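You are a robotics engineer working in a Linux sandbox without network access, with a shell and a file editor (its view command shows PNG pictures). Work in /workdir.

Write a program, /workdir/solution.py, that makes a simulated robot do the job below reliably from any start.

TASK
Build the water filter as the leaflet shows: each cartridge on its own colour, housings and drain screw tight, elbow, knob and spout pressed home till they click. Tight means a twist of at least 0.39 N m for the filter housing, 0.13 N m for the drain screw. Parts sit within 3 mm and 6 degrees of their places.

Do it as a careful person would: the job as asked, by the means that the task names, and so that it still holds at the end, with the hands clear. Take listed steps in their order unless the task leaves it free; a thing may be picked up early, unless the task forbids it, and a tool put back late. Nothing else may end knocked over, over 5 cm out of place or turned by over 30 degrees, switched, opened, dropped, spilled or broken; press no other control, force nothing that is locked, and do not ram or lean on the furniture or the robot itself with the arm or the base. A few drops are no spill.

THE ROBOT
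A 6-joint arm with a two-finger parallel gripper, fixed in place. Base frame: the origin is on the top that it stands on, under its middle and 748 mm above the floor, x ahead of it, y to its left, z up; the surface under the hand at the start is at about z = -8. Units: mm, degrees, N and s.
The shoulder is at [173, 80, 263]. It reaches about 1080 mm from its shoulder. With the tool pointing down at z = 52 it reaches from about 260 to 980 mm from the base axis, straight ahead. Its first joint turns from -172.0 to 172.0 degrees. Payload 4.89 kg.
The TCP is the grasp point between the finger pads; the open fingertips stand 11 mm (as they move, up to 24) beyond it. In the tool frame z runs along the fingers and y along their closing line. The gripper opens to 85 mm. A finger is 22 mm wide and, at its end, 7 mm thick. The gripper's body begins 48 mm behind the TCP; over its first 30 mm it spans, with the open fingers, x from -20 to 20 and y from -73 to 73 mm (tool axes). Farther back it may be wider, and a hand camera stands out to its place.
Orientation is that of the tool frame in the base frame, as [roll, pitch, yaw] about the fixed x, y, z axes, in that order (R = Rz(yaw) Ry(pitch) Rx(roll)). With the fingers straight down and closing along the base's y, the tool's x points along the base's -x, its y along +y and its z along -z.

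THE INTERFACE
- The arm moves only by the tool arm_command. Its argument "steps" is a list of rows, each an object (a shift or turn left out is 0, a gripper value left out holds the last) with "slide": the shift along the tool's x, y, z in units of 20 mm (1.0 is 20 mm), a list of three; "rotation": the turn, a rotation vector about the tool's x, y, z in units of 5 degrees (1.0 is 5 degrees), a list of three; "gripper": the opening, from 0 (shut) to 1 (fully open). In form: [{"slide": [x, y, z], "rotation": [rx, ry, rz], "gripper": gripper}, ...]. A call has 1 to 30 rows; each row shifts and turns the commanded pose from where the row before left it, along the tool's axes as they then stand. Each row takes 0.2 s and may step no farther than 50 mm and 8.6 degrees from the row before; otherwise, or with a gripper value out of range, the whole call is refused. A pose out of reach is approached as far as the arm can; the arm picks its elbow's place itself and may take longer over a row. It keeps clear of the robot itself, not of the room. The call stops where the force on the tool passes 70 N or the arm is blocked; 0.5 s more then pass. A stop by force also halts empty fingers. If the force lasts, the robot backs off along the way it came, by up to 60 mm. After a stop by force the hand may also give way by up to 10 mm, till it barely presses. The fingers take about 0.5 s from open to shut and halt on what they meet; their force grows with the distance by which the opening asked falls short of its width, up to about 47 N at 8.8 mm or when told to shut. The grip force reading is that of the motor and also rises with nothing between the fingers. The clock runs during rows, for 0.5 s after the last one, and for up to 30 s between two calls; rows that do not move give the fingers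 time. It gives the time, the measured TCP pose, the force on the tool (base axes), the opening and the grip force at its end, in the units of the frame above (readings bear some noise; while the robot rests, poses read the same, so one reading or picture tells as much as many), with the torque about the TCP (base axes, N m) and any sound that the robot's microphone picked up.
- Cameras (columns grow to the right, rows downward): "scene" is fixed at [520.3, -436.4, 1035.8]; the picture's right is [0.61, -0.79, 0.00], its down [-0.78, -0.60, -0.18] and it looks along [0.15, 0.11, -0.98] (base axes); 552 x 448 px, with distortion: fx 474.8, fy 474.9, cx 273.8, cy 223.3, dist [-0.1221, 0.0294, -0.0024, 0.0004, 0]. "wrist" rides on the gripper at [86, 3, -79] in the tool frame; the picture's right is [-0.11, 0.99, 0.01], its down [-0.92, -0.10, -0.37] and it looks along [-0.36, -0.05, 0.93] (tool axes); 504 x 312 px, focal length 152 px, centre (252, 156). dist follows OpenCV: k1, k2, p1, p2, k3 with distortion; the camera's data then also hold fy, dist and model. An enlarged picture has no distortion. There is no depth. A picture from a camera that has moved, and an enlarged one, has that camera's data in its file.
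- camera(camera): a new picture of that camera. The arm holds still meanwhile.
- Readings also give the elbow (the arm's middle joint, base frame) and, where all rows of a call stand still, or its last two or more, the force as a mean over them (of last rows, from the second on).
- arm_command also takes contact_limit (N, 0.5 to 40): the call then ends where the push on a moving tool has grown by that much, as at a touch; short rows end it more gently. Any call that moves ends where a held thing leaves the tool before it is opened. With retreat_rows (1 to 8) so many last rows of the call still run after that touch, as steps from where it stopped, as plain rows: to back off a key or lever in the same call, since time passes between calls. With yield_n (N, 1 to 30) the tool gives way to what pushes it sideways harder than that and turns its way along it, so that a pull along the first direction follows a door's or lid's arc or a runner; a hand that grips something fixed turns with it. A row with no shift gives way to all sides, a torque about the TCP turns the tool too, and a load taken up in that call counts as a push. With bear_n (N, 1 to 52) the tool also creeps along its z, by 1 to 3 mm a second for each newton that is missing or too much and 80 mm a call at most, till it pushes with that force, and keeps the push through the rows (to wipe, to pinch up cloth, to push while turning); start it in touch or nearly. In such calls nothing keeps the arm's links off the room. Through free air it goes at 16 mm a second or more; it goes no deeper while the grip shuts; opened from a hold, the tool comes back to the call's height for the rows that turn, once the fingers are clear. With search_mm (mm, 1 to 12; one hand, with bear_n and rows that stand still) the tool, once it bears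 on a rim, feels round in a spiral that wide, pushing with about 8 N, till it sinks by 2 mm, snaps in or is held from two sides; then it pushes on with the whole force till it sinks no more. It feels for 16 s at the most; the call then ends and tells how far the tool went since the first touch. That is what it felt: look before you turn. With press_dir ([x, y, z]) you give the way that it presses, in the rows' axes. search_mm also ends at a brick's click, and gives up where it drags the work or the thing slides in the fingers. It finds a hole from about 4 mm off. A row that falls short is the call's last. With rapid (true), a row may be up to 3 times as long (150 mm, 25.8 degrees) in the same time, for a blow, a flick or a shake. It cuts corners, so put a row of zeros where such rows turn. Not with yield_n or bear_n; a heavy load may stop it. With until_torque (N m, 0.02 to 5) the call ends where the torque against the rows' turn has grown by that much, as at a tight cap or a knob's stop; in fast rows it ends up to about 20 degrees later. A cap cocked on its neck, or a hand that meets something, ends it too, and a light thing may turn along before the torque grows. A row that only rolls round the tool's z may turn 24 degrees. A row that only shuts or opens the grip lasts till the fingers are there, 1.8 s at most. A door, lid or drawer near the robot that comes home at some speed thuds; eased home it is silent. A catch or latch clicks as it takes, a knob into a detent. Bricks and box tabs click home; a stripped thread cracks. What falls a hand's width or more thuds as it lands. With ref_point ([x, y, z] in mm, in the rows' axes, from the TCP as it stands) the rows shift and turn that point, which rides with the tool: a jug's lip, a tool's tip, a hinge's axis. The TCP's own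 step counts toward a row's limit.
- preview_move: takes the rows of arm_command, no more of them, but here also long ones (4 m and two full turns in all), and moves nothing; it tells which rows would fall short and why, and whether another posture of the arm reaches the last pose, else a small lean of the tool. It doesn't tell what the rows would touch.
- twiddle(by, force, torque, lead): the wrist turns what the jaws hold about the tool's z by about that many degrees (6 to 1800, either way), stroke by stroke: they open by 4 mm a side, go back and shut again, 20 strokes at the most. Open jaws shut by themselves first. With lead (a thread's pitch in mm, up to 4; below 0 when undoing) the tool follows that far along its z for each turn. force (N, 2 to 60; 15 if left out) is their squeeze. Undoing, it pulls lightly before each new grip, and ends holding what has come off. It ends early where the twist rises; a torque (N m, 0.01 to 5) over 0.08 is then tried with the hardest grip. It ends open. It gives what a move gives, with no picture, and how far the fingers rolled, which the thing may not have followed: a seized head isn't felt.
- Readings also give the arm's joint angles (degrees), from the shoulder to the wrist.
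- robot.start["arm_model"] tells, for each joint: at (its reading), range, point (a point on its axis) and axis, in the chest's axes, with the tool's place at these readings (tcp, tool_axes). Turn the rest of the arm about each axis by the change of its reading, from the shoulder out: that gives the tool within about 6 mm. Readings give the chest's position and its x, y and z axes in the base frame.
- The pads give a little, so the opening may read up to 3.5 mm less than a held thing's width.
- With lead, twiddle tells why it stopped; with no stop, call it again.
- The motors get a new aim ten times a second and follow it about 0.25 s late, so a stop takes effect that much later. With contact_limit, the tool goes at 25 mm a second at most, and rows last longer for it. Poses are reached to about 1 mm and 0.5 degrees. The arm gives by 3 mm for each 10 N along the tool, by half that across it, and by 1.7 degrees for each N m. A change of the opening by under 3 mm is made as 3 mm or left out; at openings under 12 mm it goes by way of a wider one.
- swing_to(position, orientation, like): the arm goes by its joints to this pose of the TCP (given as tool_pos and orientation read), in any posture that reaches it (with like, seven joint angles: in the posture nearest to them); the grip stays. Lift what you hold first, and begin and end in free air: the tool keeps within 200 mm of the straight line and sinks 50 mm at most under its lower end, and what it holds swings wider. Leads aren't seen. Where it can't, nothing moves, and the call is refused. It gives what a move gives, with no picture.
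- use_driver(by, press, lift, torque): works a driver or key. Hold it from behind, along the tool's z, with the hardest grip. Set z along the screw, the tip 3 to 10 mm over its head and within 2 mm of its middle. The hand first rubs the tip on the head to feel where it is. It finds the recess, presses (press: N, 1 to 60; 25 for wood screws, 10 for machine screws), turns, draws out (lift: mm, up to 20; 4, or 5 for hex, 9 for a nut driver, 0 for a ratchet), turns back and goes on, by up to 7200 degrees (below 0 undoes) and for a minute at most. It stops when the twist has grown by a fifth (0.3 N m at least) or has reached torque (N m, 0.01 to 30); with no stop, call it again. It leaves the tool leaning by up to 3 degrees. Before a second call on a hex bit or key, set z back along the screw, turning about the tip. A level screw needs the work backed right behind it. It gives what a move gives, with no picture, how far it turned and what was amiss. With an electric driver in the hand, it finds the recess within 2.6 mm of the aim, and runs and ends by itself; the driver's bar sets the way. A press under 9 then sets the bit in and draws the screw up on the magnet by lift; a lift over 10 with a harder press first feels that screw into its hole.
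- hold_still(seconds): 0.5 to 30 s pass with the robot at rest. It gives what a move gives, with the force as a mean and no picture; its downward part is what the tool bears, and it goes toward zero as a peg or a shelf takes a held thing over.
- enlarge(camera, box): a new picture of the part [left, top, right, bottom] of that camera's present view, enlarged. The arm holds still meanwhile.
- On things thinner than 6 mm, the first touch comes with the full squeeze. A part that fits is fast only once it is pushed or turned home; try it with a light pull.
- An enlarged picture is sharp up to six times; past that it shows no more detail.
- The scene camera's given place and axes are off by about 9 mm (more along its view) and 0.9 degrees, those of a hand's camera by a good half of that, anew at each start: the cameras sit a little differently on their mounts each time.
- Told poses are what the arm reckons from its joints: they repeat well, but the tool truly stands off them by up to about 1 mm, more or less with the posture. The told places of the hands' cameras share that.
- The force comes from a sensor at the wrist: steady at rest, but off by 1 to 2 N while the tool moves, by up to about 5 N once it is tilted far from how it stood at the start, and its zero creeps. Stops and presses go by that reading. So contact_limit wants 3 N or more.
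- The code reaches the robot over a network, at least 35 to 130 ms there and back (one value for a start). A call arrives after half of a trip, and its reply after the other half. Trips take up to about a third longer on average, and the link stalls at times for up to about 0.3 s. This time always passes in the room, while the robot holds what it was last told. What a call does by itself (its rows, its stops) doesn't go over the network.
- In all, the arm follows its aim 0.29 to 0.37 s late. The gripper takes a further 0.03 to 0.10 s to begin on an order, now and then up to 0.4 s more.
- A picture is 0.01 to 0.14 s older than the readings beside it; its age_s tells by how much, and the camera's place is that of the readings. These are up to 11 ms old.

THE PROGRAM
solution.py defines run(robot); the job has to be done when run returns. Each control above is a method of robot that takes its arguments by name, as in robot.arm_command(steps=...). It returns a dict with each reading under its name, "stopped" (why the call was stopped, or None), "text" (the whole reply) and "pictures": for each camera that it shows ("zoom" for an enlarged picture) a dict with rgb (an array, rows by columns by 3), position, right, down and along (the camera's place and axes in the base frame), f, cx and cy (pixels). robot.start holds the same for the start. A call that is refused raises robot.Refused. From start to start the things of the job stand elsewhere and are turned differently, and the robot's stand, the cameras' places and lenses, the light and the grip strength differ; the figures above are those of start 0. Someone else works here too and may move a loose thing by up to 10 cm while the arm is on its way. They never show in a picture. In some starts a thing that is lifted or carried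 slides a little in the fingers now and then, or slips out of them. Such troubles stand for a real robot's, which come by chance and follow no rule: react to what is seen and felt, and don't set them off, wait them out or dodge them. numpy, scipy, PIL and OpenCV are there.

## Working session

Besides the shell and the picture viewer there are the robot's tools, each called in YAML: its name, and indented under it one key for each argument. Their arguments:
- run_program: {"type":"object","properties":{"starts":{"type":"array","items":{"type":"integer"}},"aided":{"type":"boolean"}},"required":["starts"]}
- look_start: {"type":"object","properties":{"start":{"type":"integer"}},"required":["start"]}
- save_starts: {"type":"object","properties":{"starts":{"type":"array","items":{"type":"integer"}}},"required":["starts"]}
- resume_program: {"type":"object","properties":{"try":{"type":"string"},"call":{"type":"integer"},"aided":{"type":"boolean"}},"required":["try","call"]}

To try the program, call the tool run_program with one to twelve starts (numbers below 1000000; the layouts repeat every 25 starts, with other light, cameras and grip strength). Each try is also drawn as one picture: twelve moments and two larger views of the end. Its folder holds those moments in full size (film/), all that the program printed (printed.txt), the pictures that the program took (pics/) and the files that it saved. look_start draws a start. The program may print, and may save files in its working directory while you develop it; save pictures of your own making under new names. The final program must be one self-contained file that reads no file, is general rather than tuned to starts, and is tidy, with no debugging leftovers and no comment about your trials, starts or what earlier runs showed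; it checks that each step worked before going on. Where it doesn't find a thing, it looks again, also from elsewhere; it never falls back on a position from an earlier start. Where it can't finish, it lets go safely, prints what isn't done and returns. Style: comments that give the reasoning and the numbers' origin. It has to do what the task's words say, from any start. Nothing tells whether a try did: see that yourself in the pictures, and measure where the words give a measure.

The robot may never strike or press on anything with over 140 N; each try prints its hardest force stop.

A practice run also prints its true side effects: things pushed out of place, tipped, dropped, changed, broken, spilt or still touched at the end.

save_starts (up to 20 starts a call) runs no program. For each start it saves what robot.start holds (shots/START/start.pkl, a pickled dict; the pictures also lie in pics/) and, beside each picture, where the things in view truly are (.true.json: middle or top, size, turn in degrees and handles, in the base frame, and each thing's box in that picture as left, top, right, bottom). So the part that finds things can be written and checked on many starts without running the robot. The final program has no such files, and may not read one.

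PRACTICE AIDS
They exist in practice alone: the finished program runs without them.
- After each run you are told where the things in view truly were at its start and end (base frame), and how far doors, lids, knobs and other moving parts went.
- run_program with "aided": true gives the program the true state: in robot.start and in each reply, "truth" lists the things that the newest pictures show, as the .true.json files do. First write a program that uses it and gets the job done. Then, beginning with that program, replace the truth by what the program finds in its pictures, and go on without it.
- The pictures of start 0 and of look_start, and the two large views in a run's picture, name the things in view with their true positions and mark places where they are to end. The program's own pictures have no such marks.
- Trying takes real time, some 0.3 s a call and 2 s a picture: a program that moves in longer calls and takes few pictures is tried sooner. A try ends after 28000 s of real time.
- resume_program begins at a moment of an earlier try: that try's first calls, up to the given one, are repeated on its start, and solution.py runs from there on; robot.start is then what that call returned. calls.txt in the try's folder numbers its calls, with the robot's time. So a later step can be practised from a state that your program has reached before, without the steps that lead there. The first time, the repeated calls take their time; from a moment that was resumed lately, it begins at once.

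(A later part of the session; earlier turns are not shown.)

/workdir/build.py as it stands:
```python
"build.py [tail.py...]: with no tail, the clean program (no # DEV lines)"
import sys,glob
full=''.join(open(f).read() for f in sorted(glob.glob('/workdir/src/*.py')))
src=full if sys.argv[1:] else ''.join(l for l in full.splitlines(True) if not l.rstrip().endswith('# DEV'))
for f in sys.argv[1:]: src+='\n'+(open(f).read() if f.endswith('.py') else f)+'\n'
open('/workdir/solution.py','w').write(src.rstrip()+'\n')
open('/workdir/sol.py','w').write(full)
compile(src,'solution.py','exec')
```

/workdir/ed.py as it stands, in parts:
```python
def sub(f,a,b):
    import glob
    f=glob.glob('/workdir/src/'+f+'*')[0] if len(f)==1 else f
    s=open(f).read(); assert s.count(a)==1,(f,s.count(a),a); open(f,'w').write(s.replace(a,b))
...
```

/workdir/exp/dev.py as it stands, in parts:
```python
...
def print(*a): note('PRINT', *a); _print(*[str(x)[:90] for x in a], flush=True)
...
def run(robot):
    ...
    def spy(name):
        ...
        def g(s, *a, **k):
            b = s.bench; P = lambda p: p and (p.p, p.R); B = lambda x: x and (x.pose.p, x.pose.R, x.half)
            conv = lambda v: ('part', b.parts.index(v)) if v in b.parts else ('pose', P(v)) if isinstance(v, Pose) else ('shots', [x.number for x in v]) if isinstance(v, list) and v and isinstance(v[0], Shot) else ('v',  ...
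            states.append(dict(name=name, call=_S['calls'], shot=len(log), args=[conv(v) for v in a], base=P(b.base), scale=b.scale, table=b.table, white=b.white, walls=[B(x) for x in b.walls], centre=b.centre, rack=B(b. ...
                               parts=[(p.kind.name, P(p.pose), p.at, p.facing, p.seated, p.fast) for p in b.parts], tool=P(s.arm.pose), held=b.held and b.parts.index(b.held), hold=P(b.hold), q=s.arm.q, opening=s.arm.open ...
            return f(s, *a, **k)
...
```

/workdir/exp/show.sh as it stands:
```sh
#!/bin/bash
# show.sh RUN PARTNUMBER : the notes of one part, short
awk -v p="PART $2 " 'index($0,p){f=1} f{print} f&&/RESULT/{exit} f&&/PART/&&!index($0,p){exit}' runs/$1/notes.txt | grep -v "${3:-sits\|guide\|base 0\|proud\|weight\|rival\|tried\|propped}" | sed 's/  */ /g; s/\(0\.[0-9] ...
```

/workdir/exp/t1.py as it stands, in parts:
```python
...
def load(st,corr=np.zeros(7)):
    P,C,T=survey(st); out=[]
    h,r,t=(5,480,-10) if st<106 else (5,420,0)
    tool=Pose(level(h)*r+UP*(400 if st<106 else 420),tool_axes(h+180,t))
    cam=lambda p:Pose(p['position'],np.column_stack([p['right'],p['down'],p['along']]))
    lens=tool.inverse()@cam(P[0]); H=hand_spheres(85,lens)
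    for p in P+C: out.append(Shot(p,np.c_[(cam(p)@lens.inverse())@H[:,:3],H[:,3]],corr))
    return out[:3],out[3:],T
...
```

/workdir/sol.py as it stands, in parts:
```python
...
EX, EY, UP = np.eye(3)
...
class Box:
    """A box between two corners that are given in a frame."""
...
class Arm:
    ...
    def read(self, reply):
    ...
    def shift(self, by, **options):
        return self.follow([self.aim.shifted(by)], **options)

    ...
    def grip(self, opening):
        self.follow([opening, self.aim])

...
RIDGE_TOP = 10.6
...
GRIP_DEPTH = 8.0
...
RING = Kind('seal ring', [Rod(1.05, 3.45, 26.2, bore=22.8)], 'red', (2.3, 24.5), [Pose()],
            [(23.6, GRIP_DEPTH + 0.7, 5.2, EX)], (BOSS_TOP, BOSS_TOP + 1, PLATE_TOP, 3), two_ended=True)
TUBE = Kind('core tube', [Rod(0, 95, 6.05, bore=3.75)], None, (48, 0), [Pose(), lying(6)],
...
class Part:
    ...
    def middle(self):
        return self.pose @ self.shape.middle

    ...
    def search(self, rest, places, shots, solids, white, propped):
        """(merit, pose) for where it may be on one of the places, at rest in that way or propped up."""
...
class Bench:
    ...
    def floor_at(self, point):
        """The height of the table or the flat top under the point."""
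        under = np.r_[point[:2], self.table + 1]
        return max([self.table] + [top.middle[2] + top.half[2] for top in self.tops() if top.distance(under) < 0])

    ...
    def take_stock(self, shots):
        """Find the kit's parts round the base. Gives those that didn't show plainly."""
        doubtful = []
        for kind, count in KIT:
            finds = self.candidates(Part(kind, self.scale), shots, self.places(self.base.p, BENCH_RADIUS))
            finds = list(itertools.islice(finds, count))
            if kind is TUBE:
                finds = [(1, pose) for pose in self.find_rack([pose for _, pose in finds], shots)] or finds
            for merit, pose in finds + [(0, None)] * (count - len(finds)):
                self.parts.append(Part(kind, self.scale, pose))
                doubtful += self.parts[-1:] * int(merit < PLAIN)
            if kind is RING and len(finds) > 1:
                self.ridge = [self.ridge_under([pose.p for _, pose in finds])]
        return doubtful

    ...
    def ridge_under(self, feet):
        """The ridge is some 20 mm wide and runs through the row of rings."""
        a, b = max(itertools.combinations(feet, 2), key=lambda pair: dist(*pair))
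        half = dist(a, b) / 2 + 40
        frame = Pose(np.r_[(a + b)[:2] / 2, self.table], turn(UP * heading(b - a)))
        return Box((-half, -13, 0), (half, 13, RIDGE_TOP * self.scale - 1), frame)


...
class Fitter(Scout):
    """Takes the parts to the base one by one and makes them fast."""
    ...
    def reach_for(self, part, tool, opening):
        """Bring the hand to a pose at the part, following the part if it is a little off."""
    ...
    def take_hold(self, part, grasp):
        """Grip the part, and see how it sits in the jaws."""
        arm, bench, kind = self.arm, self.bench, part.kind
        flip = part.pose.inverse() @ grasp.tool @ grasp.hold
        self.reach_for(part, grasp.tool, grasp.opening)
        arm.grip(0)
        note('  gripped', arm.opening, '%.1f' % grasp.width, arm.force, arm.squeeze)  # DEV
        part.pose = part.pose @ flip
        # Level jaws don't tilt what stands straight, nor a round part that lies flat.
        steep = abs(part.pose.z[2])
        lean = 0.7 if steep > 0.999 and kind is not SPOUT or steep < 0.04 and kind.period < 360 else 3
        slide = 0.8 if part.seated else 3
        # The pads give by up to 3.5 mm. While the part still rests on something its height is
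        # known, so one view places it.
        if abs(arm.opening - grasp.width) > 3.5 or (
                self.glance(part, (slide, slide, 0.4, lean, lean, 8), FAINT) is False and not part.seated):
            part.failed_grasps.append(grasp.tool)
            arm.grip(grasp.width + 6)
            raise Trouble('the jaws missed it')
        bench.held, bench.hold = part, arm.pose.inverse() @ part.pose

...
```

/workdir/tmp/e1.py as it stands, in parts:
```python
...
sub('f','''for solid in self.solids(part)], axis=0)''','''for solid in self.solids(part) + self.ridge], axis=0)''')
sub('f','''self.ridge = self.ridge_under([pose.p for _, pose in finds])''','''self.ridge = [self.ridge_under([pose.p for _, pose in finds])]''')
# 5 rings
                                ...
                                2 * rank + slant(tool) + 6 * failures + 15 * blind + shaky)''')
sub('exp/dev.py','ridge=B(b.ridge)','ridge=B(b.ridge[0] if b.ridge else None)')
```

View /workdir/tmp/m1.png

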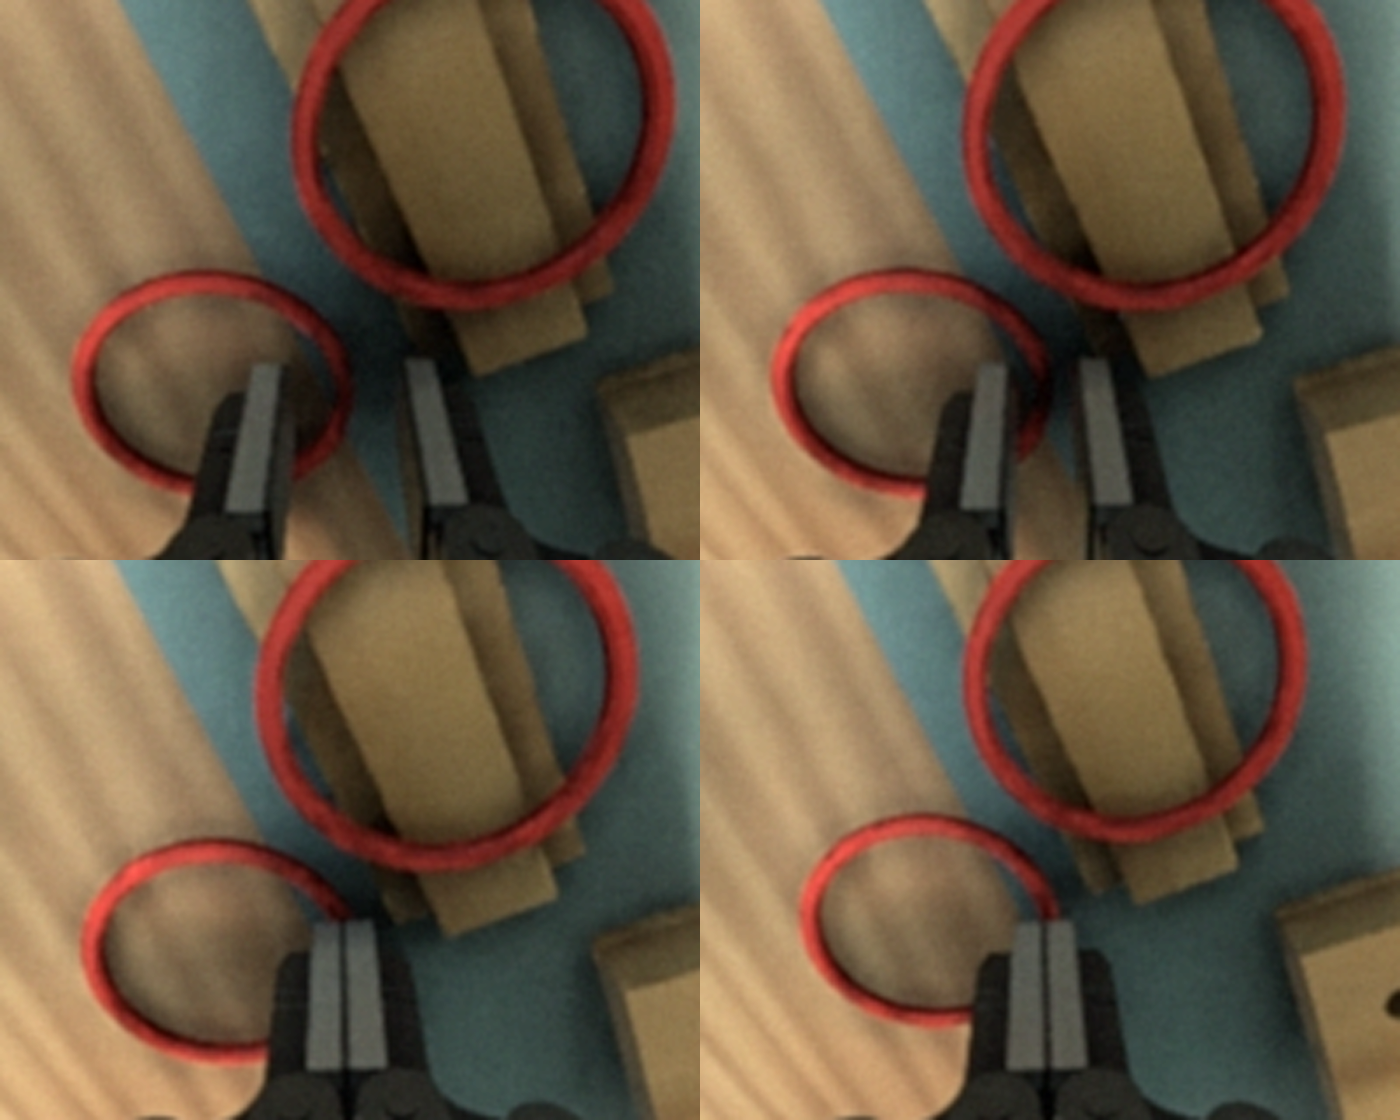

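resume_program:
  try: "048_start255"
  call: 270
  aided: true

```text
start 255: the program ran to its end; ended at 330 s after 25 calls; force stops 0; side effects: wf seal1 is still touched; picture: runs/050_start255/film.png
truly, at the start (base frame, mm): filter base middle [661.0, -167.0, 21.0], turned -38.0 degrees; seal ring middle [524.0, -261.0, 13.0], turned 133.0 degrees; core tube middle [825.0, -447.0, 53.0], turned 62.0 degrees; sediment cartridge middle [473.0, -319.0, 42.0], turned -72.0 degrees; seal ring middle [604.0, -314.0, 13.0], turned -30.0 degrees; core tube middle [869.0, -394.0, 53.0], turned -6.0 degrees; carbon cartridge middle [439.0, -90.0, 42.0], turned 26.0 degrees; seal ring middle [678.0, -363.0, 13.0], turned 123.0 degrees; core tube middle [912.0, -342.0, 53.0], turned 39.0 degrees; resin cartridge middle [651.0, -22.0, 42.0], turned -99.0 degrees; filter housing middle [495.0, -13.0, 25.0], turned -128.0 degrees; filter housing middle [430.0, 122.0, 25.0], turned 105.0 degrees; filter housing middle [348.0, -251.0, 25.0], turned -132.0 degrees; inlet elbow middle [843.0, -228.0, 5.0], turned 99.0 degrees; drain screw middle [796.0, -131.0, 10.0], turned -18.0 degrees; flow knob middle [983.0, -367.0, 12.0], turned -151.0 degrees
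truly, at the end (base frame, mm): filter base middle [661.0, -167.0, 21.0], turned -38.0 degrees; seal ring middle [522.0, -261.0, 13.0], turned 132.0 degrees; core tube middle [825.0, -447.0, 53.0], turned 62.0 degrees; seal ring middle [686.0, -451.0, 18.0], turned -130.0 degrees; core tube middle [869.0, -394.0, 53.0], turned -6.0 degrees; carbon cartridge middle [439.0, -90.0, 42.0], turned 26.0 degrees; seal ring middle [674.0, -366.0, 13.0], turned 122.0 degrees; core tube middle [912.0, -342.0, 53.0], turned 39.0 degrees; resin cartridge middle [651.0, -22.0, 42.0], turned -99.0 degrees; filter housing middle [495.0, -13.0, 25.0], turned -128.0 degrees; filter housing middle [430.0, 122.0, 25.0], turned 105.0 degrees; filter housing middle [348.0, -251.0, 25.0], turned -132.0 degrees; inlet elbow middle [843.0, -228.0, 5.0], turned 99.0 degrees; drain screw middle [796.0, -131.0, 10.0], turned -18.0 degrees; flow knob middle [983.0, -367.0, 12.0], turned -151.0 degrees; filter spout middle [952.0, -262.0, 72.0], turned 95.0 degrees
start [ 663.8 -438.4   23.5] [ 0.6 -0.2  0.5] 21.6 0.1 [([685.0, -452.0, 0.0], 0)] False
23.00 23.50 [ 0.6 -0.1  0.7]
22.50 22.70 [ 0.3 -0.2  0.4]
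22.00 22.70 [ 0.3 -0.3  0.6]
21.50 21.50 [ 0.6 -0.4  0.5]
21.00 21.50 [ 0.6 -0.3  0.5]
20.50 20.80 [ 0.3 -0.1  1.2]
20.00 20.80 [ 0.4 -0.3  1.4]
19.50 20.70 [0.2 0.  3. ]
19.00 20.70 [-0.4  0.4  5.3]
12 [ 664.  -438.6   20.9] [0.  0.6 5.8] 11.7 0.2 [([685.0, -452.0, 0.0], 0)] False
shut [ 664.3 -438.8   20.9] [0.2 0.  5.3] 5.9 50.3 [([687.0, -452.0, 0.0], 1)] False
up [ 664.  -438.2   39.1] [ 0.3 -0.4 -0.9] 5.9 50.4 [([686.0, -451.0, 18.0], 1)] False
```

resume_program:
  try: "048_start255"
  call: 287
  aided: true

```text
start 255: the program ran to its end; ended at 361 s after 23 calls; force stops 0; side effects: wf seal1 is still touched; picture: runs/051_start255/film.png
truly, at the start (base frame, mm): filter base middle [661.0, -167.0, 21.0], turned -38.0 degrees; seal ring middle [524.0, -261.0, 13.0], turned 133.0 degrees; core tube middle [825.0, -447.0, 53.0], turned 62.0 degrees; sediment cartridge middle [473.0, -319.0, 42.0], turned -72.0 degrees; seal ring middle [604.0, -314.0, 13.0], turned -30.0 degrees; core tube middle [869.0, -394.0, 53.0], turned -6.0 degrees; carbon cartridge middle [439.0, -90.0, 42.0], turned 26.0 degrees; seal ring middle [678.0, -363.0, 13.0], turned 123.0 degrees; core tube middle [912.0, -342.0, 53.0], turned 39.0 degrees; resin cartridge middle [651.0, -22.0, 42.0], turned -99.0 degrees; filter housing middle [495.0, -13.0, 25.0], turned -128.0 degrees; filter housing middle [430.0, 122.0, 25.0], turned 105.0 degrees; filter housing middle [348.0, -251.0, 25.0], turned -132.0 degrees; inlet elbow middle [843.0, -228.0, 5.0], turned 99.0 degrees; drain screw middle [796.0, -131.0, 10.0], turned -18.0 degrees; flow knob middle [983.0, -367.0, 12.0], turned -151.0 degrees
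truly, at the end (base frame, mm): filter base middle [661.0, -167.0, 21.0], turned -38.0 degrees; core tube middle [825.0, -447.0, 53.0], turned 62.0 degrees; sediment cartridge middle [473.0, -319.0, 42.0], turned -72.0 degrees; seal ring middle [693.0, -454.0, 18.0], turned -129.0 degrees; core tube middle [869.0, -394.0, 53.0], turned -6.0 degrees; carbon cartridge middle [439.0, -90.0, 42.0], turned 26.0 degrees; seal ring middle [674.0, -365.0, 13.0], turned 122.0 degrees; core tube middle [912.0, -342.0, 53.0], turned 39.0 degrees; resin cartridge middle [651.0, -22.0, 42.0], turned -99.0 degrees; filter housing middle [495.0, -13.0, 25.0], turned -128.0 degrees; filter housing middle [430.0, 122.0, 25.0], turned 105.0 degrees; filter housing middle [348.0, -251.0, 25.0], turned -132.0 degrees; inlet elbow middle [843.0, -228.0, 5.0], turned 99.0 degrees; drain screw middle [796.0, -131.0, 10.0], turned -18.0 degrees; flow knob middle [983.0, -367.0, 12.0], turned -151.0 degrees; filter spout middle [952.0, -262.0, 72.0], turned 95.0 degrees
start [ 694.  -429.3   23.6] [ 0.5 -0.9  0.3] 21.1 0.1 [([693.0, -455.0, 0.0], 0)] False
23.10 23.30 [ 0.4 -0.6  1.2]
22.60 22.50 [ 0.8 -0.1  0.1]
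22.10 21.50 [ 0.8 -0.1 -0.1]
21.60 21.50 [ 0.8 -0.1  0.3]
21.10 21.20 [ 0.6 -0.5  1.9]
20.60 21.20 [ 0.9 -0.2  2. ]
20.10 21.10 [ 0.4 -0.1  3.1]
19.60 21.10 [0.1 0.2 4.7]
12 [ 693.9 -429.2   21.3] [ 0.  -0.1  4.9] 12.3 0.0 [([693.0, -455.0, 0.0], 0)] False
shut [ 694.1 -428.9   21.3] [0.  0.3 4.3] 5.9 28.0 [([693.0, -455.0, 0.0], 0)] False
up [ 693.7 -428.5   39.4] [ 0.5 -0.4 -0.8] 5.9 27.6 [([693.0, -454.0, 18.0], 0)] False
```

```bash
cd /workdir && cat > exp/rg2.py <<'E'
import glob,re,sys,pickle,numpy as np
A=[]
for f in sorted(sum((glob.glob('runs/%s_*/notes.txt'%g) for g in sys.argv[1:]),[])):
    L=open(f).read().splitlines(); out=[]; dz=None
    try: s=pickle.load(open(f.replace('notes.txt','log.pkl'),'rb'))['cal'][2]
    except Exception: s=0
    for i,l in enumerate(L):
        if 'PART 3' in l: break
        if 'gripped' in l:
            m=re.search(r'match seal ring 1 \S+ \[(.*?)\]',L[i+1]); dz=m and float(m[1].split()[2])
        m=re.search(r' down \[(.*?)\] \[(.*?)\]',l)
        if m:
            d=[float(x) for x in m[1].split()]; F=[float(x) for x in m[2].split()]
            out.append('g%s z%.1f f%.1f/%.1f'%(dz,d[2],F[2],np.hypot(*F[:2]))); A.append((d[2],F[2]))
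        if 'tamped' in l: out.append('t')
    print(f[5:17],'%.2f'%s,' | '.join(out)[:210])
E
python3 exp/rg2.py '030' '032' '033' '048'
```

```text
030_start211 1.20 g0.0 z-1.3 f1.3/0.4 | g-0.0 z-1.6 f1.1/0.2 | g0.3 z-1.5 f1.4/0.5
030_start218 1.09 g0.4 z-0.9 f0.5/0.5 | g0.5 z-1.6 f0.9/0.5 | g0.7 z-0.7 f1.5/0.8
030_start219 1.07 g0.5 z-0.7 f0.7/0.2 | g0.5 z-1.0 f0.1/0.1 | t | g0.5 z-0.6 f1.1/0.2
030_start222 1.15 g0.3 z-1.5 f0.0/0.2 | g0.3 z-1.1 f0.4/0.7 | g0.1 z-1.1 f0.5/0.6
030_start223 1.18 gNone z-2.1 f-0.8/0.8 | g0.0 z-1.9 f0.8/1.2 | g0.1 z-1.7 f3.9/1.6 | g0.1 z1.1 f0.9/1.3 | t | t
030_start224 1.15 g0.4 z-1.1 f1.0/0.2 | g0.3 z-1.5 f1.3/0.3 | g0.4 z-1.8 f1.1/0.1
030_start226 1.20 g0.1 z-1.3 f0.3/0.2 | g-0.0 z-1.5 f0.3/0.3 | g0.1 z-1.4 f-0.1/0.4
030_start227 1.18 g0.2 z-1.0 f1.0/0.1 | g0.3 z-1.2 f0.5/0.7 | g0.5 z-1.6 f0.6/0.5
032_start253 1.19 g-0.1 z-2.0 f0.5/0.4 | g0.2 z-1.3 f0.7/0.6 | g0.2 z-1.2 f0.8/0.6
032_start254 1.16 g0.4 z-1.2 f1.1/0.3 | g0.3 z-1.5 f1.3/0.3 | g0.2 z-0.8 f0.8/0.5
032_start255 1.09 g0.1 z-0.4 f0.5/4.0 | t | t | t | t | g0.4 z-1.2 f0.6/0.1 | g0.4 z-1.1 f0.4/0.8
032_start256 1.18 g0.2 z-1.2 f0.6/0.7 | g0.2 z-1.6 f0.4/0.8 | g0.3 z-1.6 f1.0/0.4
032_start257 1.16 g0.1 z-1.4 f1.0/0.1 | g0.0 z-2.0 f1.2/0.5 | g0.1 z-1.0 f1.4/0.3
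032_start258 1.05 g0.3 z-1.7 f-0.5/0.7 | g0.2 z-0.7 f0.3/0.9 | g0.4 z-0.9 f-0.1/0.5
032_start259 1.08 g0.2 z-1.1 f0.2/0.6 | g0.3 z-1.1 f0.6/0.1 | g0.3 z-1.2 f0.1/0.4
032_start260 1.04 g0.9 z-1.2 f0.4/0.8 | g0.7 z-0.9 f0.5/0.7 | g0.2 z-0.3 f0.8/0.3
032_start262 1.04 g0.4 z-0.6 f0.0/0.7 | g0.4 z-1.1 f0.4/0.9 | g0.3 z-1.5 f0.4/0.4
032_start263 1.13 g0.2 z-0.9 f0.0/0.5 | g0.1 z-0.9 f0.4/0.8 | g0.2 z-1.4 f1.1/0.5
033_start264 1.17 g-0.2 z-1.6 f0.4/0.5 | g0.1 z-0.9 f0.0/0.2 | g-0.0 z-1.3 f0.5/1.1
033_start265 1.16 g0.2 z-1.2 f1.3/0.7 | g0.3 z-0.2 f1.2/0.3 | g0.4 z-0.7 f0.8/0.1
033_start266 1.18 g0.2 z-1.0 f0.0/0.1 | g0.3 z-0.4 f0.8/0.4 | g0.3 z-1.1 f0.8/0.4
033_start267 1.04 g0.2 z-0.8 f0.4/0.6 | t | t | t | t | t | t | g0.4 z-1.3 f0.4/0.4 | g0.8 z-0.9 f0.1/0.1
033_start270 1.07 g0.6 z-0.4 f0.9/0.6 | g0.7 z-0.4 f0.7/0.2 | g0.7 z-0.5 f0.6/0.9
033_start271 1.09 g0.4 z-0.6 f0.5/0.6 | g0.3 z0.1 f0.4/1.1 | g0.3 z-1.0 f-0.1/0.7 | t
033_start274 1.15 g0.4 z-1.3 f0.6/0.1 | g0.5 z-1.4 f0.6/0.9 | g0.5 z-0.7 f1.1/0.6
033_start275 1.17 g-0.0 z-1.3 f1.8/0.5 | g0.0 z-1.7 f1.7/0.4 | t | g-0.0 z-1.8 f2.0/0.5
033_start276 1.20 g0.1 z-1.2 f0.6/0.5 | g0.3 z-1.2 f0.4/0.4 | g0.3 z-0.9 f0.8/0.4
033_start277 1.18 g0.3 z-0.7 f1.1/0.1 | g0.4 z-0.7 f1.1/0.3 | g0.2 z-0.6 f1.3/0.7
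048_start255 1.09 g0.2 z-3.4 f0.4/0.8
048_start264 1.17 g-0.3 z-1.2 f0.4/0.1 | g0.0 z-1.9 f0.3/0.2 | g-0.1 z-1.9 f0.6/0.2
048_start274 1.15 g0.4 z-0.6 f0.8/0.8 | g0.5 z-1.4 f0.5/0.8 | g0.4 z-0.7 f0.8/1.3
048_start275 1.17 g-0.0 z-1.8 f1.2/0.6 | g0.1 z-1.5 f1.3/0.6 | g-0.1 z-1.9 f1.1/0.5
```

```bash
cd /workdir && grep -n "base 0\.\|base sought\|PART" runs/048_start274/notes.txt | sed 's/  */ /g' | awk '/PART/{print} /base/{split($0,a,"]"); split(a[2],b," "); if (b[1]+0>0.5) print}' | cut -c1-120; for n in 9 10 11; do bash exp/show.sh 048_start274 $n | grep -v "turned [0-9]\{1,3\} .*False$" | tail -28; done
```

```text
18:73 #79 PART 0 seal ring 76.0
34:109 #100 PART 1 seal ring 0.0
50:140 #121 PART 2 seal ring -76.0
69:174 #150 PART 3 core tube 76.0
90:206 #174 PART 4 core tube 0.0
112:238 #200 PART 5 core tube -76.0
159:347 #315 PART 6 orange cartridge 76.0
178:390 #407 PART 7 black cartridge 0.0
197:424 #432 PART 8 white cartridge -76.0
216:456 #492 PART 9 housing 76.0
227:482 #509 base 0.61 [ 0.7 -0.7 0. ] 0.51 [ 670.8 -302.5 -1.7]
246:571 #545 PART 10 housing 0.0
249:571 #547 base 0.63 [5.1 5.7 0. ] 5.08 [ 677.9 -296.7 -1.7]
279:706 #643 PART 11 housing -76.0
302:819 #704 base 0.58 [-0.9 1.1 0. ] 1.58 [ 678.2 -296.6 -1.7]
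320:909 #740 PART 12 drain screw -38.0
327:935 #754 base 0.67 [-1.7 -0.1 0. ] 0.92 [ 676.8 -295.9 -1.7]
363:1232 #907 PART 13 elbow -100.0
405:1335 #994 PART 14 knob 38.0
447:1424 #1066 PART 15 spout 100.0
456 #492 PART 9 housing 76.0
456 #493 match orange cartridge 1 0.83 [-0.1 1.4 0.6] 1.4 TRUE[ 1.1 -0.9 -1.8] tilt 0
456 #493 plan az 150 tilt 40 -> az 225 tilt -50 cost 11 16 [ 743. -357.6 43.6]
464 #497 match housing 1 0.55 [ 0.2 -0. 0.1] 0.1 TRUE[ 0.1 -0.7 -1.2] tilt 90
473 #501 gripped 58.4 58.3 [ 0. 0.7 -1.6] 39.9
473 #503 match housing 1 0.54 [ 0.3 -0.5 0.4] 0.7 TRUE[-0.2 -0.2 -1.6] tilt 90
482 #508 in hand 0.49 0.50 aside 1.8 [-0.6 -0. 1.9] [ 0.1 0.2 -0.4] TRUE[ 0.8 0.6 -1.1] tilt 1 TRUE[-0.4 -0.6 -0.3] tilt 1
486 #513 over [ 0.8 0.3 97.9] -0.5
493 #516 down [ 1.7 -0.4 0.4] [0.6 0.8 0.9] 
498 #519 match housing 1 0.61 [ 1.5 -1.1 1.5] 0.8 TRUE[ 0.7 1.5 -1.5] tilt 0
498 #519 stroke 330
560 #537 turned 1066 [2.6 0.1 0.3] [-1.2 0.2 2.7] -0.06 38.8 17.8 
566 #540 twist -164.6 0.51 [-2.3 3.2 19.2] [ 747.6 -358. 173.4]
567 #541 twist -162.8 0.7 [-0.2 1.8 20. ] [ 748.1 -358.3 173.4]
571 #545 match housing 1 0.60 [ 0.2 -0.9 1.7] 0.4 TRUE[-0.6 0.1 -1.7] tilt 0
571 #545 PART 10 housing 0.0
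571 #545 PART 10 housing 0.0
571 #546 match black cartridge 1 0.13 [ 1.9 1.9 -0.8] 1.1 TRUE[ 4.1 2.4 -0.3] tilt 0
577 #553 match black cartridge 2 0.71 [-1. -0.2 0.1] 1.1 TRUE[ 0.6 0.7 -1.3] tilt 0
577 #582 plan az 9 tilt 40 -> az 150 tilt -50 cost 16 19 [ 701.4 -282.7 43.6]
592 #588 match housing 1 0.60 [-1. -0.4 0.2] 0.3 TRUE[ 0.7 -0.1 -0.9] tilt 90
602 #592 gripped 58.4 58.3 [0. 1.4 1.4] 39.3
602 #594 match housing 1 0.55 [ 0.4 0.3 -0.3] 1.0 TRUE[ 0.3 -0.4 -0.6] tilt 90
613 #601 in hand 0.49 0.54 aside 1.8 [ 1.1 -0.6 0.3] [ 0.1 -1. -0.5] TRUE[ 0.8 -0.8 -0.7] tilt 1 TRUE[ 1.5 -0.6 0.3] tilt 1
616 #607 over [ 0.3 -0.3 97.9] 2.8
625 #610 down [ 0.5 -0.7 -1. ] [1.8 0.9 2. ] 
628 #613 match housing 1 0.57 [-0.4 0.2 2.3] 1.6 TRUE[ 2.2 -1.4 -2.3] tilt 0
628 #613 stroke 330
694 #634 turned 1066 [ 2.6 -1.1 0.5] [-0.6 0.9 0.9] -0.1 38.8 16.1 
700 #637 twist -164.0 0.24 [-6.6 4.8 21.7] [ 702.8 -283.8 173.6]
701 #638 twist -162.2 0.49 [-4.2 4.1 21. ] [ 703.2 -283.9 173.6]
702 #639 twist -160.6 0.71 [-1.7 3.2 20. ] [ 704.1 -284.1 173.5]
706 #643 match housing 1 0.61 [ 0.3 -0.5 1.5] 0.4 TRUE[-1. 0.1 -1.5] tilt 0
706 #643 PART 11 housing -76.0
706 #643 PART 11 housing -76.0
706 #644 match white cartridge 1 0.85 [2.3 0.3 1.5] 1.2 TRUE[-1.2 1. -2.6] tilt 0
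706 #644 plan az 204 tilt 40 -> az 150 tilt -50 cost 10 15 [ 657.9 -208.4 43.6]
714 #648 match housing 1 0.58 [ 0.4 0.1 -0. ] 0.2 TRUE[ 0.3 -0.8 -0.7] tilt 90
723 #652 gripped 0.0 38.3 [-0.1 0.1 -0.5] 29.1
724 #653 PRINT housing: the jaws missed it
736 #663 match housing 2 0.05 [-0.4 0.7 -2.8] 3.1 TRUE[-52.4 -21.5 3.1] tilt 90
745 #675 candidate housing 0.48 [ 514.2 -156.4 27.9] 0.00
754 #681 match housing 2 0.56 [-0.1 -0.2 -0.3] 0.2 TRUE[ 0.8 -0.4 0.4] tilt 90
754 #681 candidate housing 0.49 [ 514.2 -156.4 27.9] 0.00
789 #687 match housing 2 0.57 [-0.2 0.1 -0. ] 0.0 TRUE[ 0.9 -0.7 0.1] tilt 90
789 #687 plan az 24 tilt -40 -> az 225 tilt 50 cost 11 15 [ 657.9 -208.4 43.6]
797 #691 match housing 1 0.58 [0.3 0.3 0.2] 0.2 TRUE[ 0.7 -1. -0.1] tilt 90
806 #695 gripped 58.4 58.3 [-0.4 0.9 -0.4] 39.2
806 #696 match housing 1 0.48 [ 0.3 1.3 -0.3] 1.1 TRUE[-0.6 -1.3 -0.7] tilt 90
808 #700 route (500, 600) 140.0 1
819 #703 in hand 0.41 0.50 aside 2.4 [0.2 0.5 1.2] [-0.2 0.2 -1.1] TRUE[-1.5 -0. -1.5] tilt 1 TRUE[-0.4 0.3 -0.9] tilt 1
823 #708 over [ 0.7 -0.6 97.5] -0.1
831 #711 down [-0.2 -0. 0. ] [0.2 1.1 0.4] 
835 #714 match housing 1 0.57 [-1.3 -0.6 2.4] 0.6 TRUE[ 0.9 1.5 -2.4] tilt 0
835 #714 stroke 330
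899 #733 turned 1068 [0.6 1. 0.8] [ 0.6 -0.2 -0.1] -0.05 37.4 18.3 
904 #736 twist -164.7 0.63 [-3.7 4.1 22.8] [ 660.5 -205.8 173.9]
909 #740 match housing 1 0.59 [ 0.6 -0.5 0.6] 0.2 TRUE[-0.7 0.4 -0.6] tilt 0
909 #740 PART 12 drain screw -38.0
```

```bash
cd /workdir && for r in 048_start264 048_start275 048_start274; do bash exp/show.sh $r 12 | grep "twist\|turned\|HEARD\|STOP" | tail -12; echo; done; bash exp/show.sh 048_start275 15 | head -40
```

```text
1195 #910 twist -109.2 0.12 [-2.9 2.7 12. ] [ 604.1 -248.5 65.5]
1196 #911 twist -108.2 0.11 [-3. 2.5 12.1] [ 604.1 -248.5 65.5]
1197 #912 twist -107.2 0.13 [-2.9 3. 12.5] [ 604.1 -248.5 65.5]
1198 #913 twist -105.8 0.13 [-2.2 2.6 12.2] [ 604. -248.4 65.4]
1199 #914 twist -105.1 0.13 [-2.8 2.1 12.6] [ 603.8 -248.5 65.3]
1200 #915 twist -103.8 0.12 [-2.8 2.6 12.1] [ 603.8 -248.5 65.3]
1200 #916 twist -103.0 0.12 [-2.4 2. 12.4] [ 603.8 -248.5 65.3]
1201 #917 twist -102.0 0.12 [-2.5 2.1 12.1] [ 603.8 -248.6 65.3]
1202 #918 twist -100.9 0.12 [-2.8 2.9 12.2] [ 603.8 -248.6 65.3]
1203 #919 twist -100.0 0.22 [-3.2 2.5 12.5] [ 603.8 -248.6 65.3]
1204 #920 twist -98.9 0.27 [-3.3 2.3 12.6] [ 603.8 -248.6 65.1]
1205 #921 twist -98.1 0.31 [-3.2 2.6 12.6] [ 603.8 -248.6 65. ]

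873 #618 twist -109.0 0.13 [-2. 2. 12.5] [ 666.2 -357.6 65. ]
874 #619 twist -107.8 0.14 [-2.2 2.4 12.5] [ 666.2 -357.6 65. ]
875 #620 twist -107.0 0.14 [-1.7 2.5 12.4] [ 666.2 -357.6 65. ]
876 #621 twist -105.8 0.15 [-2.1 2. 12. ] [ 666.2 -357.6 65. ]
876 #622 twist -104.9 0.16 [-2. 2. 12.4] [ 666.2 -357.6 65. ]
877 #623 twist -103.8 0.16 [-1.7 1.8 12.3] [ 666.2 -357.6 65. ]
878 #624 twist -102.8 0.15 [-1.8 2.2 12.5] [ 666.2 -357.6 65. ]
879 #625 twist -101.6 0.15 [-1.5 2.2 12.1] [ 666.2 -357.6 65. ]
880 #626 twist -100.8 0.16 [-1.6 1.9 12.2] [ 666.3 -357.6 65. ]
880 #627 twist -99.5 0.16 [-2.1 2.4 12.1] [ 666.3 -357.6 65. ]
882 #628 twist -98.5 0.23 [-1.7 1.9 12.1] [ 666.3 -357.6 64.9]
882 #629 twist -98.4 0.6 [-2. 2. 12.1] [ 666.3 -357.6 64.9]

1217 #892 twist -87.4 0.16 [-3.1 3.5 12.6] [ 616.7 -278.2 70.6]
1218 #893 twist -86.4 0.17 [-3.4 4. 12.7] [ 616.7 -278.2 70.6]
1219 #894 twist -85.4 0.17 [-3.4 3.7 12.4] [ 616.7 -278.2 70.6]
1220 #895 twist -84.0 0.19 [-3.2 3.3 12.2] [ 616.7 -278.2 70.6]
1221 #896 twist -83.3 0.18 [-3.1 3.5 12.7] [ 616.7 -278.2 70.6]
1222 #897 twist -82.1 0.19 [-2.7 3.7 12. ] [ 616.7 -278.2 70.6]
1223 #898 twist -81.4 0.19 [-2.7 3.9 12.3] [ 616.7 -278.2 70.6]
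1224 #899 twist -80.0 0.18 [-3.5 4.4 12.5] [ 616.7 -278.2 70.6]
1225 #900 twist -79.1 0.19 [-3.5 4.4 12.4] [ 616.7 -278.2 70.5]
1226 #901 twist -78.2 0.18 [-3.1 4.1 12.4] [ 616.7 -278.2 70.5]
1227 #902 twist -76.9 0.19 [-3.4 3.3 12.9] [ 616.7 -278.2 70.5]
1228 #903 twist -76.2 0.33 [-3.3 3.5 12.4] [ 616.7 -278.2 70.5]

1020 #742 PART 15 spout 100.0
1020 #742 plan az 187 tilt -40 -> az 60 tilt -44 cost 9 37 [ 783.4 -469.1 26.7]
1026 #745 match spout 1 0.59 [1.2 0.7 0. ] 0.1 
1034 #749 gripped 10.1 10.0 [2.5 0.7 2.5] 88.9
1034 #751 match spout 1 0.66 [-2.3 5.7 0.5] 0.9 
1036 #753 route (500, 600) 330 -17
1036 #753 PRINT spout: no free way there
1051 #765 match spout 2 0.68 [ 5.6 -6.5 -1.2] 4.3 
1051 #765 plan az 188 tilt -40 -> az 60 tilt -45 cost 15 44 [ 779.7 -469.4 26.7]
1060 #768 match spout 1 0.62 [-0.2 0.1 0. ] 0.1 
1067 #772 gripped 10.1 10.0 [1.6 0.4 1.8] 88.6
1067 #774 match spout 1 0.68 [-1.9 4.6 0.5] 0.9 
1079 #781 in hand 0.65 0.65 aside 0.3 [-0.3 -0. 0. ] [-0.1 0.2 0. ] 
1083 #786 over [-0. -1.4 13.5] -0.6
1084 #787 down [-0.1 -0.1 8.5] [-0.8 0.2 -0.9] 
1085 #788 wriggled [0. 0. 0.] [ 0.1 0.2 -0.1] [-0.7 0.3 0. ]
1087 #790 down [-0.1 0.1 1.1] [-0.6 0.8 -0.1] False
1091 #793 match spout 1 0.70 [-4.3 3.7 0.3] 0.8 
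1106 #802 gripped 10.1 10.0 [ 1.3 -0.1 1. ] 89.1
1106 #803 match spout 1 0.58 [ 1.3 0.1 -0.1] 0.5 
1108 #805 press 10 [ 785.4 -468.8 158.2] [ 0.4 0.2 11. ] 
1110 #806 press 25 [ 785.3 -468.6 158.1] [-0.7 0.7 26.3] 
1111 #807 press 40 [ 785.9 -468.9 157.9] [ 0.4 -0.1 40.8] 
1113 #808 HEARD snap
1113 #808 press 52 [ 785.8 -467.5 157. ] [ 1.3 -1.2 50.2] snap
1118 #812 match spout 1 0.71 [ 0.5 0.6 -3.1] 0.4 
1122 #814 PRINT The water filter is built.
1122 #814 FINAL filter base [ 0. 0. 21.] turn 0 tilt 0
1122 #814 FINAL seal ring [ 0.2 23.5 28.7] turn -146 tilt 0
1122 #814 FINAL sediment cartridge [-75.8 23.8 78.2] turn -66 tilt 0
1122 #814 FINAL seal ring [76.3 23.3 28.7] turn -178 tilt 0
1122 #814 FINAL core tube [76.2 22.1 73.9] turn 138 tilt 0
1122 #814 FINAL carbon cartridge [-0.4 23. 78.2] turn 107 tilt 0
1122 #814 FINAL seal ring [-75.3 23.2 28.7] turn -162 tilt 0
1122 #814 FINAL core tube [-75.8 23.8 73.9] turn 33 tilt 0
1122 #814 FINAL resin cartridge [75.7 22.7 78.2] turn -38 tilt 0
1122 #814 FINAL filter housing [-75.8 23.8 85.8] turn -61 tilt 0
1122 #814 FINAL filter housing [ 0.2 23.5 85.8] turn -59 tilt 0
1122 #814 FINAL filter housing [75.7 22.7 85.8] turn 30 tilt 0
1122 #814 FINAL inlet elbow [-107. -39.1 44. ] turn 1 tilt 0
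```

```bash
cd /workdir && python3 - <<'E'
from ed import *
sub('c','''[(23.6, GRIP_DEPTH + 0.7, 5.2, EX)]''','''[(23.6, GRIP_DEPTH - 0.2, 5.2, EX)]''')
sub('f','''                self.ridge = [self.ridge_under([pose.p for _, pose in finds])]''','''                self.ridge = self.ridge_under([pose.p for _, pose in finds])''')
sub('f','''        """The ridge is some 20 mm wide and runs through the row of rings."""''','''        """The ridge runs through the row of rings. It is some 23 mm wide, on a flat foot twice as wide."""''')
sub('f','''        return Box((-half, -13, 0), (half, 13, RIDGE_TOP * self.scale - 1), frame)''','''        return [Box((-half, -side, 0), (half, side, top), frame)
                for side, top in ((24, 4), (13, RIDGE_TOP * self.scale - 1))]''')
sub('i','''        self.reach_for(part, grasp.tool, grasp.opening)
        arm.grip(0)
''','''        self.reach_for(part, grasp.tool, grasp.opening)
        if kind is RING and (part.failed_grasps or part.middle[2] < bench.floor_at(part.middle) + RIDGE_TOP):
            # A ring is 5 mm thick and the tips' height is known only to 1.5 mm, so they feel for what it lies on.
            arm.shift(-3 * UP, step=1, contact_limit=3)
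        arm.grip(0)
''')
sub('i','''        if abs(arm.opening - grasp.width) > 3.5 or (
''','''        if arm.stopped or abs(arm.opening - grasp.width) > 3.5 or (
''')
sub('exp/dev.py','b.ridge[0]','b.ridge[-1]')
E
grep -n "ridge" src/*.py | cut -c1-170; grep -n "def look" -A22 src/d_vision.py; grep -n "def tiles" -A22 src/d_vision.py
cat > exp/rings.py <<'E'
_steps = Fitter.steps
Fitter.steps = lambda s: _steps(s)[:3]
E
python3 build.py exp/dev.py exp/rings.py
```

```text
src/a_geometry.py:6:seal rings, core tubes, cartridges on the discs of their colours, housings, drain screw, elbow and
src/c_parts.py:18:# The rings wait on a ridge, the tubes and the spout in a rack; heights are over the table.
src/c_parts.py:59:def cartridge(colour, tone):
src/c_parts.py:60:    return Kind(colour + ' cartridge', [Rod(0, 81.5, 18, bore=6.8)], tone, (78, 10), [Pose(), lying(18)],
src/c_parts.py:73:CARTRIDGES = [cartridge('white', 'light'), cartridge('black', 'dark'), cartridge('orange', 'yellow')]
src/f_bench.py:21:        self.boards, self.walls, self.ridge, self.discs, self.parts = [], [], [], [], []
src/f_bench.py:34:        """The kind of cartridge for each boss: the order in which the discs best show their tones."""
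src/f_bench.py:72:        return self.solids(without) + self.unsure + self.ridge + self.walls + [
src/f_bench.py:105:        for top in self.tops() + self.ridge:
src/f_bench.py:112:        room = np.min([solid.distance(spots + 5 * UP) for solid in self.solids(part) + self.ridge], axis=0)
src/f_bench.py:168:                self.ridge = self.ridge_under([pose.p for _, pose in finds])
src/f_bench.py:187:    def ridge_under(self, feet):
src/f_bench.py:188:        """The ridge runs through the row of rings. It is some 23 mm wide, on a flat foot twice as wide."""
161:    def look(self, points, margin=10.0, pixel_size=0.45):
162-        """A picture of the points and so much round them, in which a pixel spans no more than that."""
163-        local = (self.arm.pose @ self.lens).local(points)
164-        scale = self.picture['f'] / np.maximum(local[:, 2:], 20)
165-        middle = self.picture['cx'], self.picture['cy']
166-        low = np.clip(middle + ((local[:, :2] - margin) * scale).min(axis=0), 0, self.frame - 1)
167-        high = np.clip(middle + ((local[:, :2] + margin) * scale).max(axis=0), low + 1, self.frame)
168-        # Past six times an enlargement shows nothing more.
169-        zoom = max(min(self.frame / (high - low)), round(1 / (pixel_size * np.median(scale))))
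170-        return self.tiles(low, high, min(zoom, 6))
171-
172-
173-def emphasis(along):
174-    """Each outline point's direction as a number, and its weight.
175-
176-    Rare directions count for more: straight lines are everywhere, and it is ends and bends that tell a part.
177-    """
178-    numbers = np.round(np.arctan2(along[:, 1], along[:, 0]) / np.pi * DIRECTIONS).astype(int) % DIRECTIONS
179-    weights = np.bincount(numbers)[numbers] ** -0.5
180-    return numbers, weights * len(weights) / max(weights.sum(), 1e-9)
181-
182-
183-class Edges:
145:    def tiles(self, low, high, zoom):
146-        """The region between two corners of the plain picture, enlarged piece by piece."""
147-        tile = self.frame / zoom
148-        counts = np.clip(np.ceil((high - low) / tile - 0.05), 1, int(zoom)).astype(int)
149-        first = np.clip((low + high - counts * tile) / 2, 0, self.frame - counts * tile)
150-
151-        def piece(corner):
152-            box = np.r_[corner, np.minimum(corner + tile, self.frame)]
153-            return self.arm.robot.enlarge(camera='wrist', box=box.clip(0).tolist())['pictures']['zoom']
154-
155-        rows = [[piece(first + tile * (i, j)) for i in range(counts[0])] for j in range(counts[1])]
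156-        return Shot(mosaic(rows), carried(self.arm.pose, hand_spheres(self.arm.opening, self.lens)), self.correction)
157-
158-    def panorama(self):
159-        return self.tiles(0 * self.frame, self.frame, 3)
160-
161-    def look(self, points, margin=10.0, pixel_size=0.45):
162-        """A picture of the points and so much round them, in which a pixel spans no more than that."""
163-        local = (self.arm.pose @ self.lens).local(points)
164-        scale = self.picture['f'] / np.maximum(local[:, 2:], 20)
165-        middle = self.picture['cx'], self.picture['cy']
166-        low = np.clip(middle + ((local[:, :2] - margin) * scale).min(axis=0), 0, self.frame - 1)
167-        high = np.clip(middle + ((local[:, :2] + margin) * scale).max(axis=0), low + 1, self.frame)
```

```bash
cd /workdir && grep -h -B1 "gripped" runs/0[234]*/notes.txt | grep -A1 STOP | sed 's/  */ /g' | cut -c1-140 | head -30
```

```text
125 #79 STOP stopped in row 2: the held thing left the tool; the commanded pose is now the measured one
125 #79 gripped 0.0 6.1 [-0.6 -0.8 0.5] 50.8
--
239 #166 STOP stopped in row 2: the held thing left the tool; the commanded pose is now the measured one
239 #166 gripped 0.0 5.7 [ 0. -1.1 0.4] 35.6
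--
847 #1617 STOP stopped in row 1: the held thing left the tool; the commanded pose is now the measured one
847 #1617 gripped 0.0 34.6 [ 0.5 -0.3 -0.3] 68.2
--
81 #82 STOP stopped in row 2: the held thing left the tool; the commanded pose is now the measured one
81 #82 gripped 0.0 5.7 [-0.3 -0.1 0.5] 39.4
--
164 #134 STOP stopped in row 1: the force on the tool passed its limit at 70 N (the readings are from after the stop); the commanded pose is
164 #134 gripped 5.9 5.7 [ 0.2 -0.2 0.6] 0.2
```

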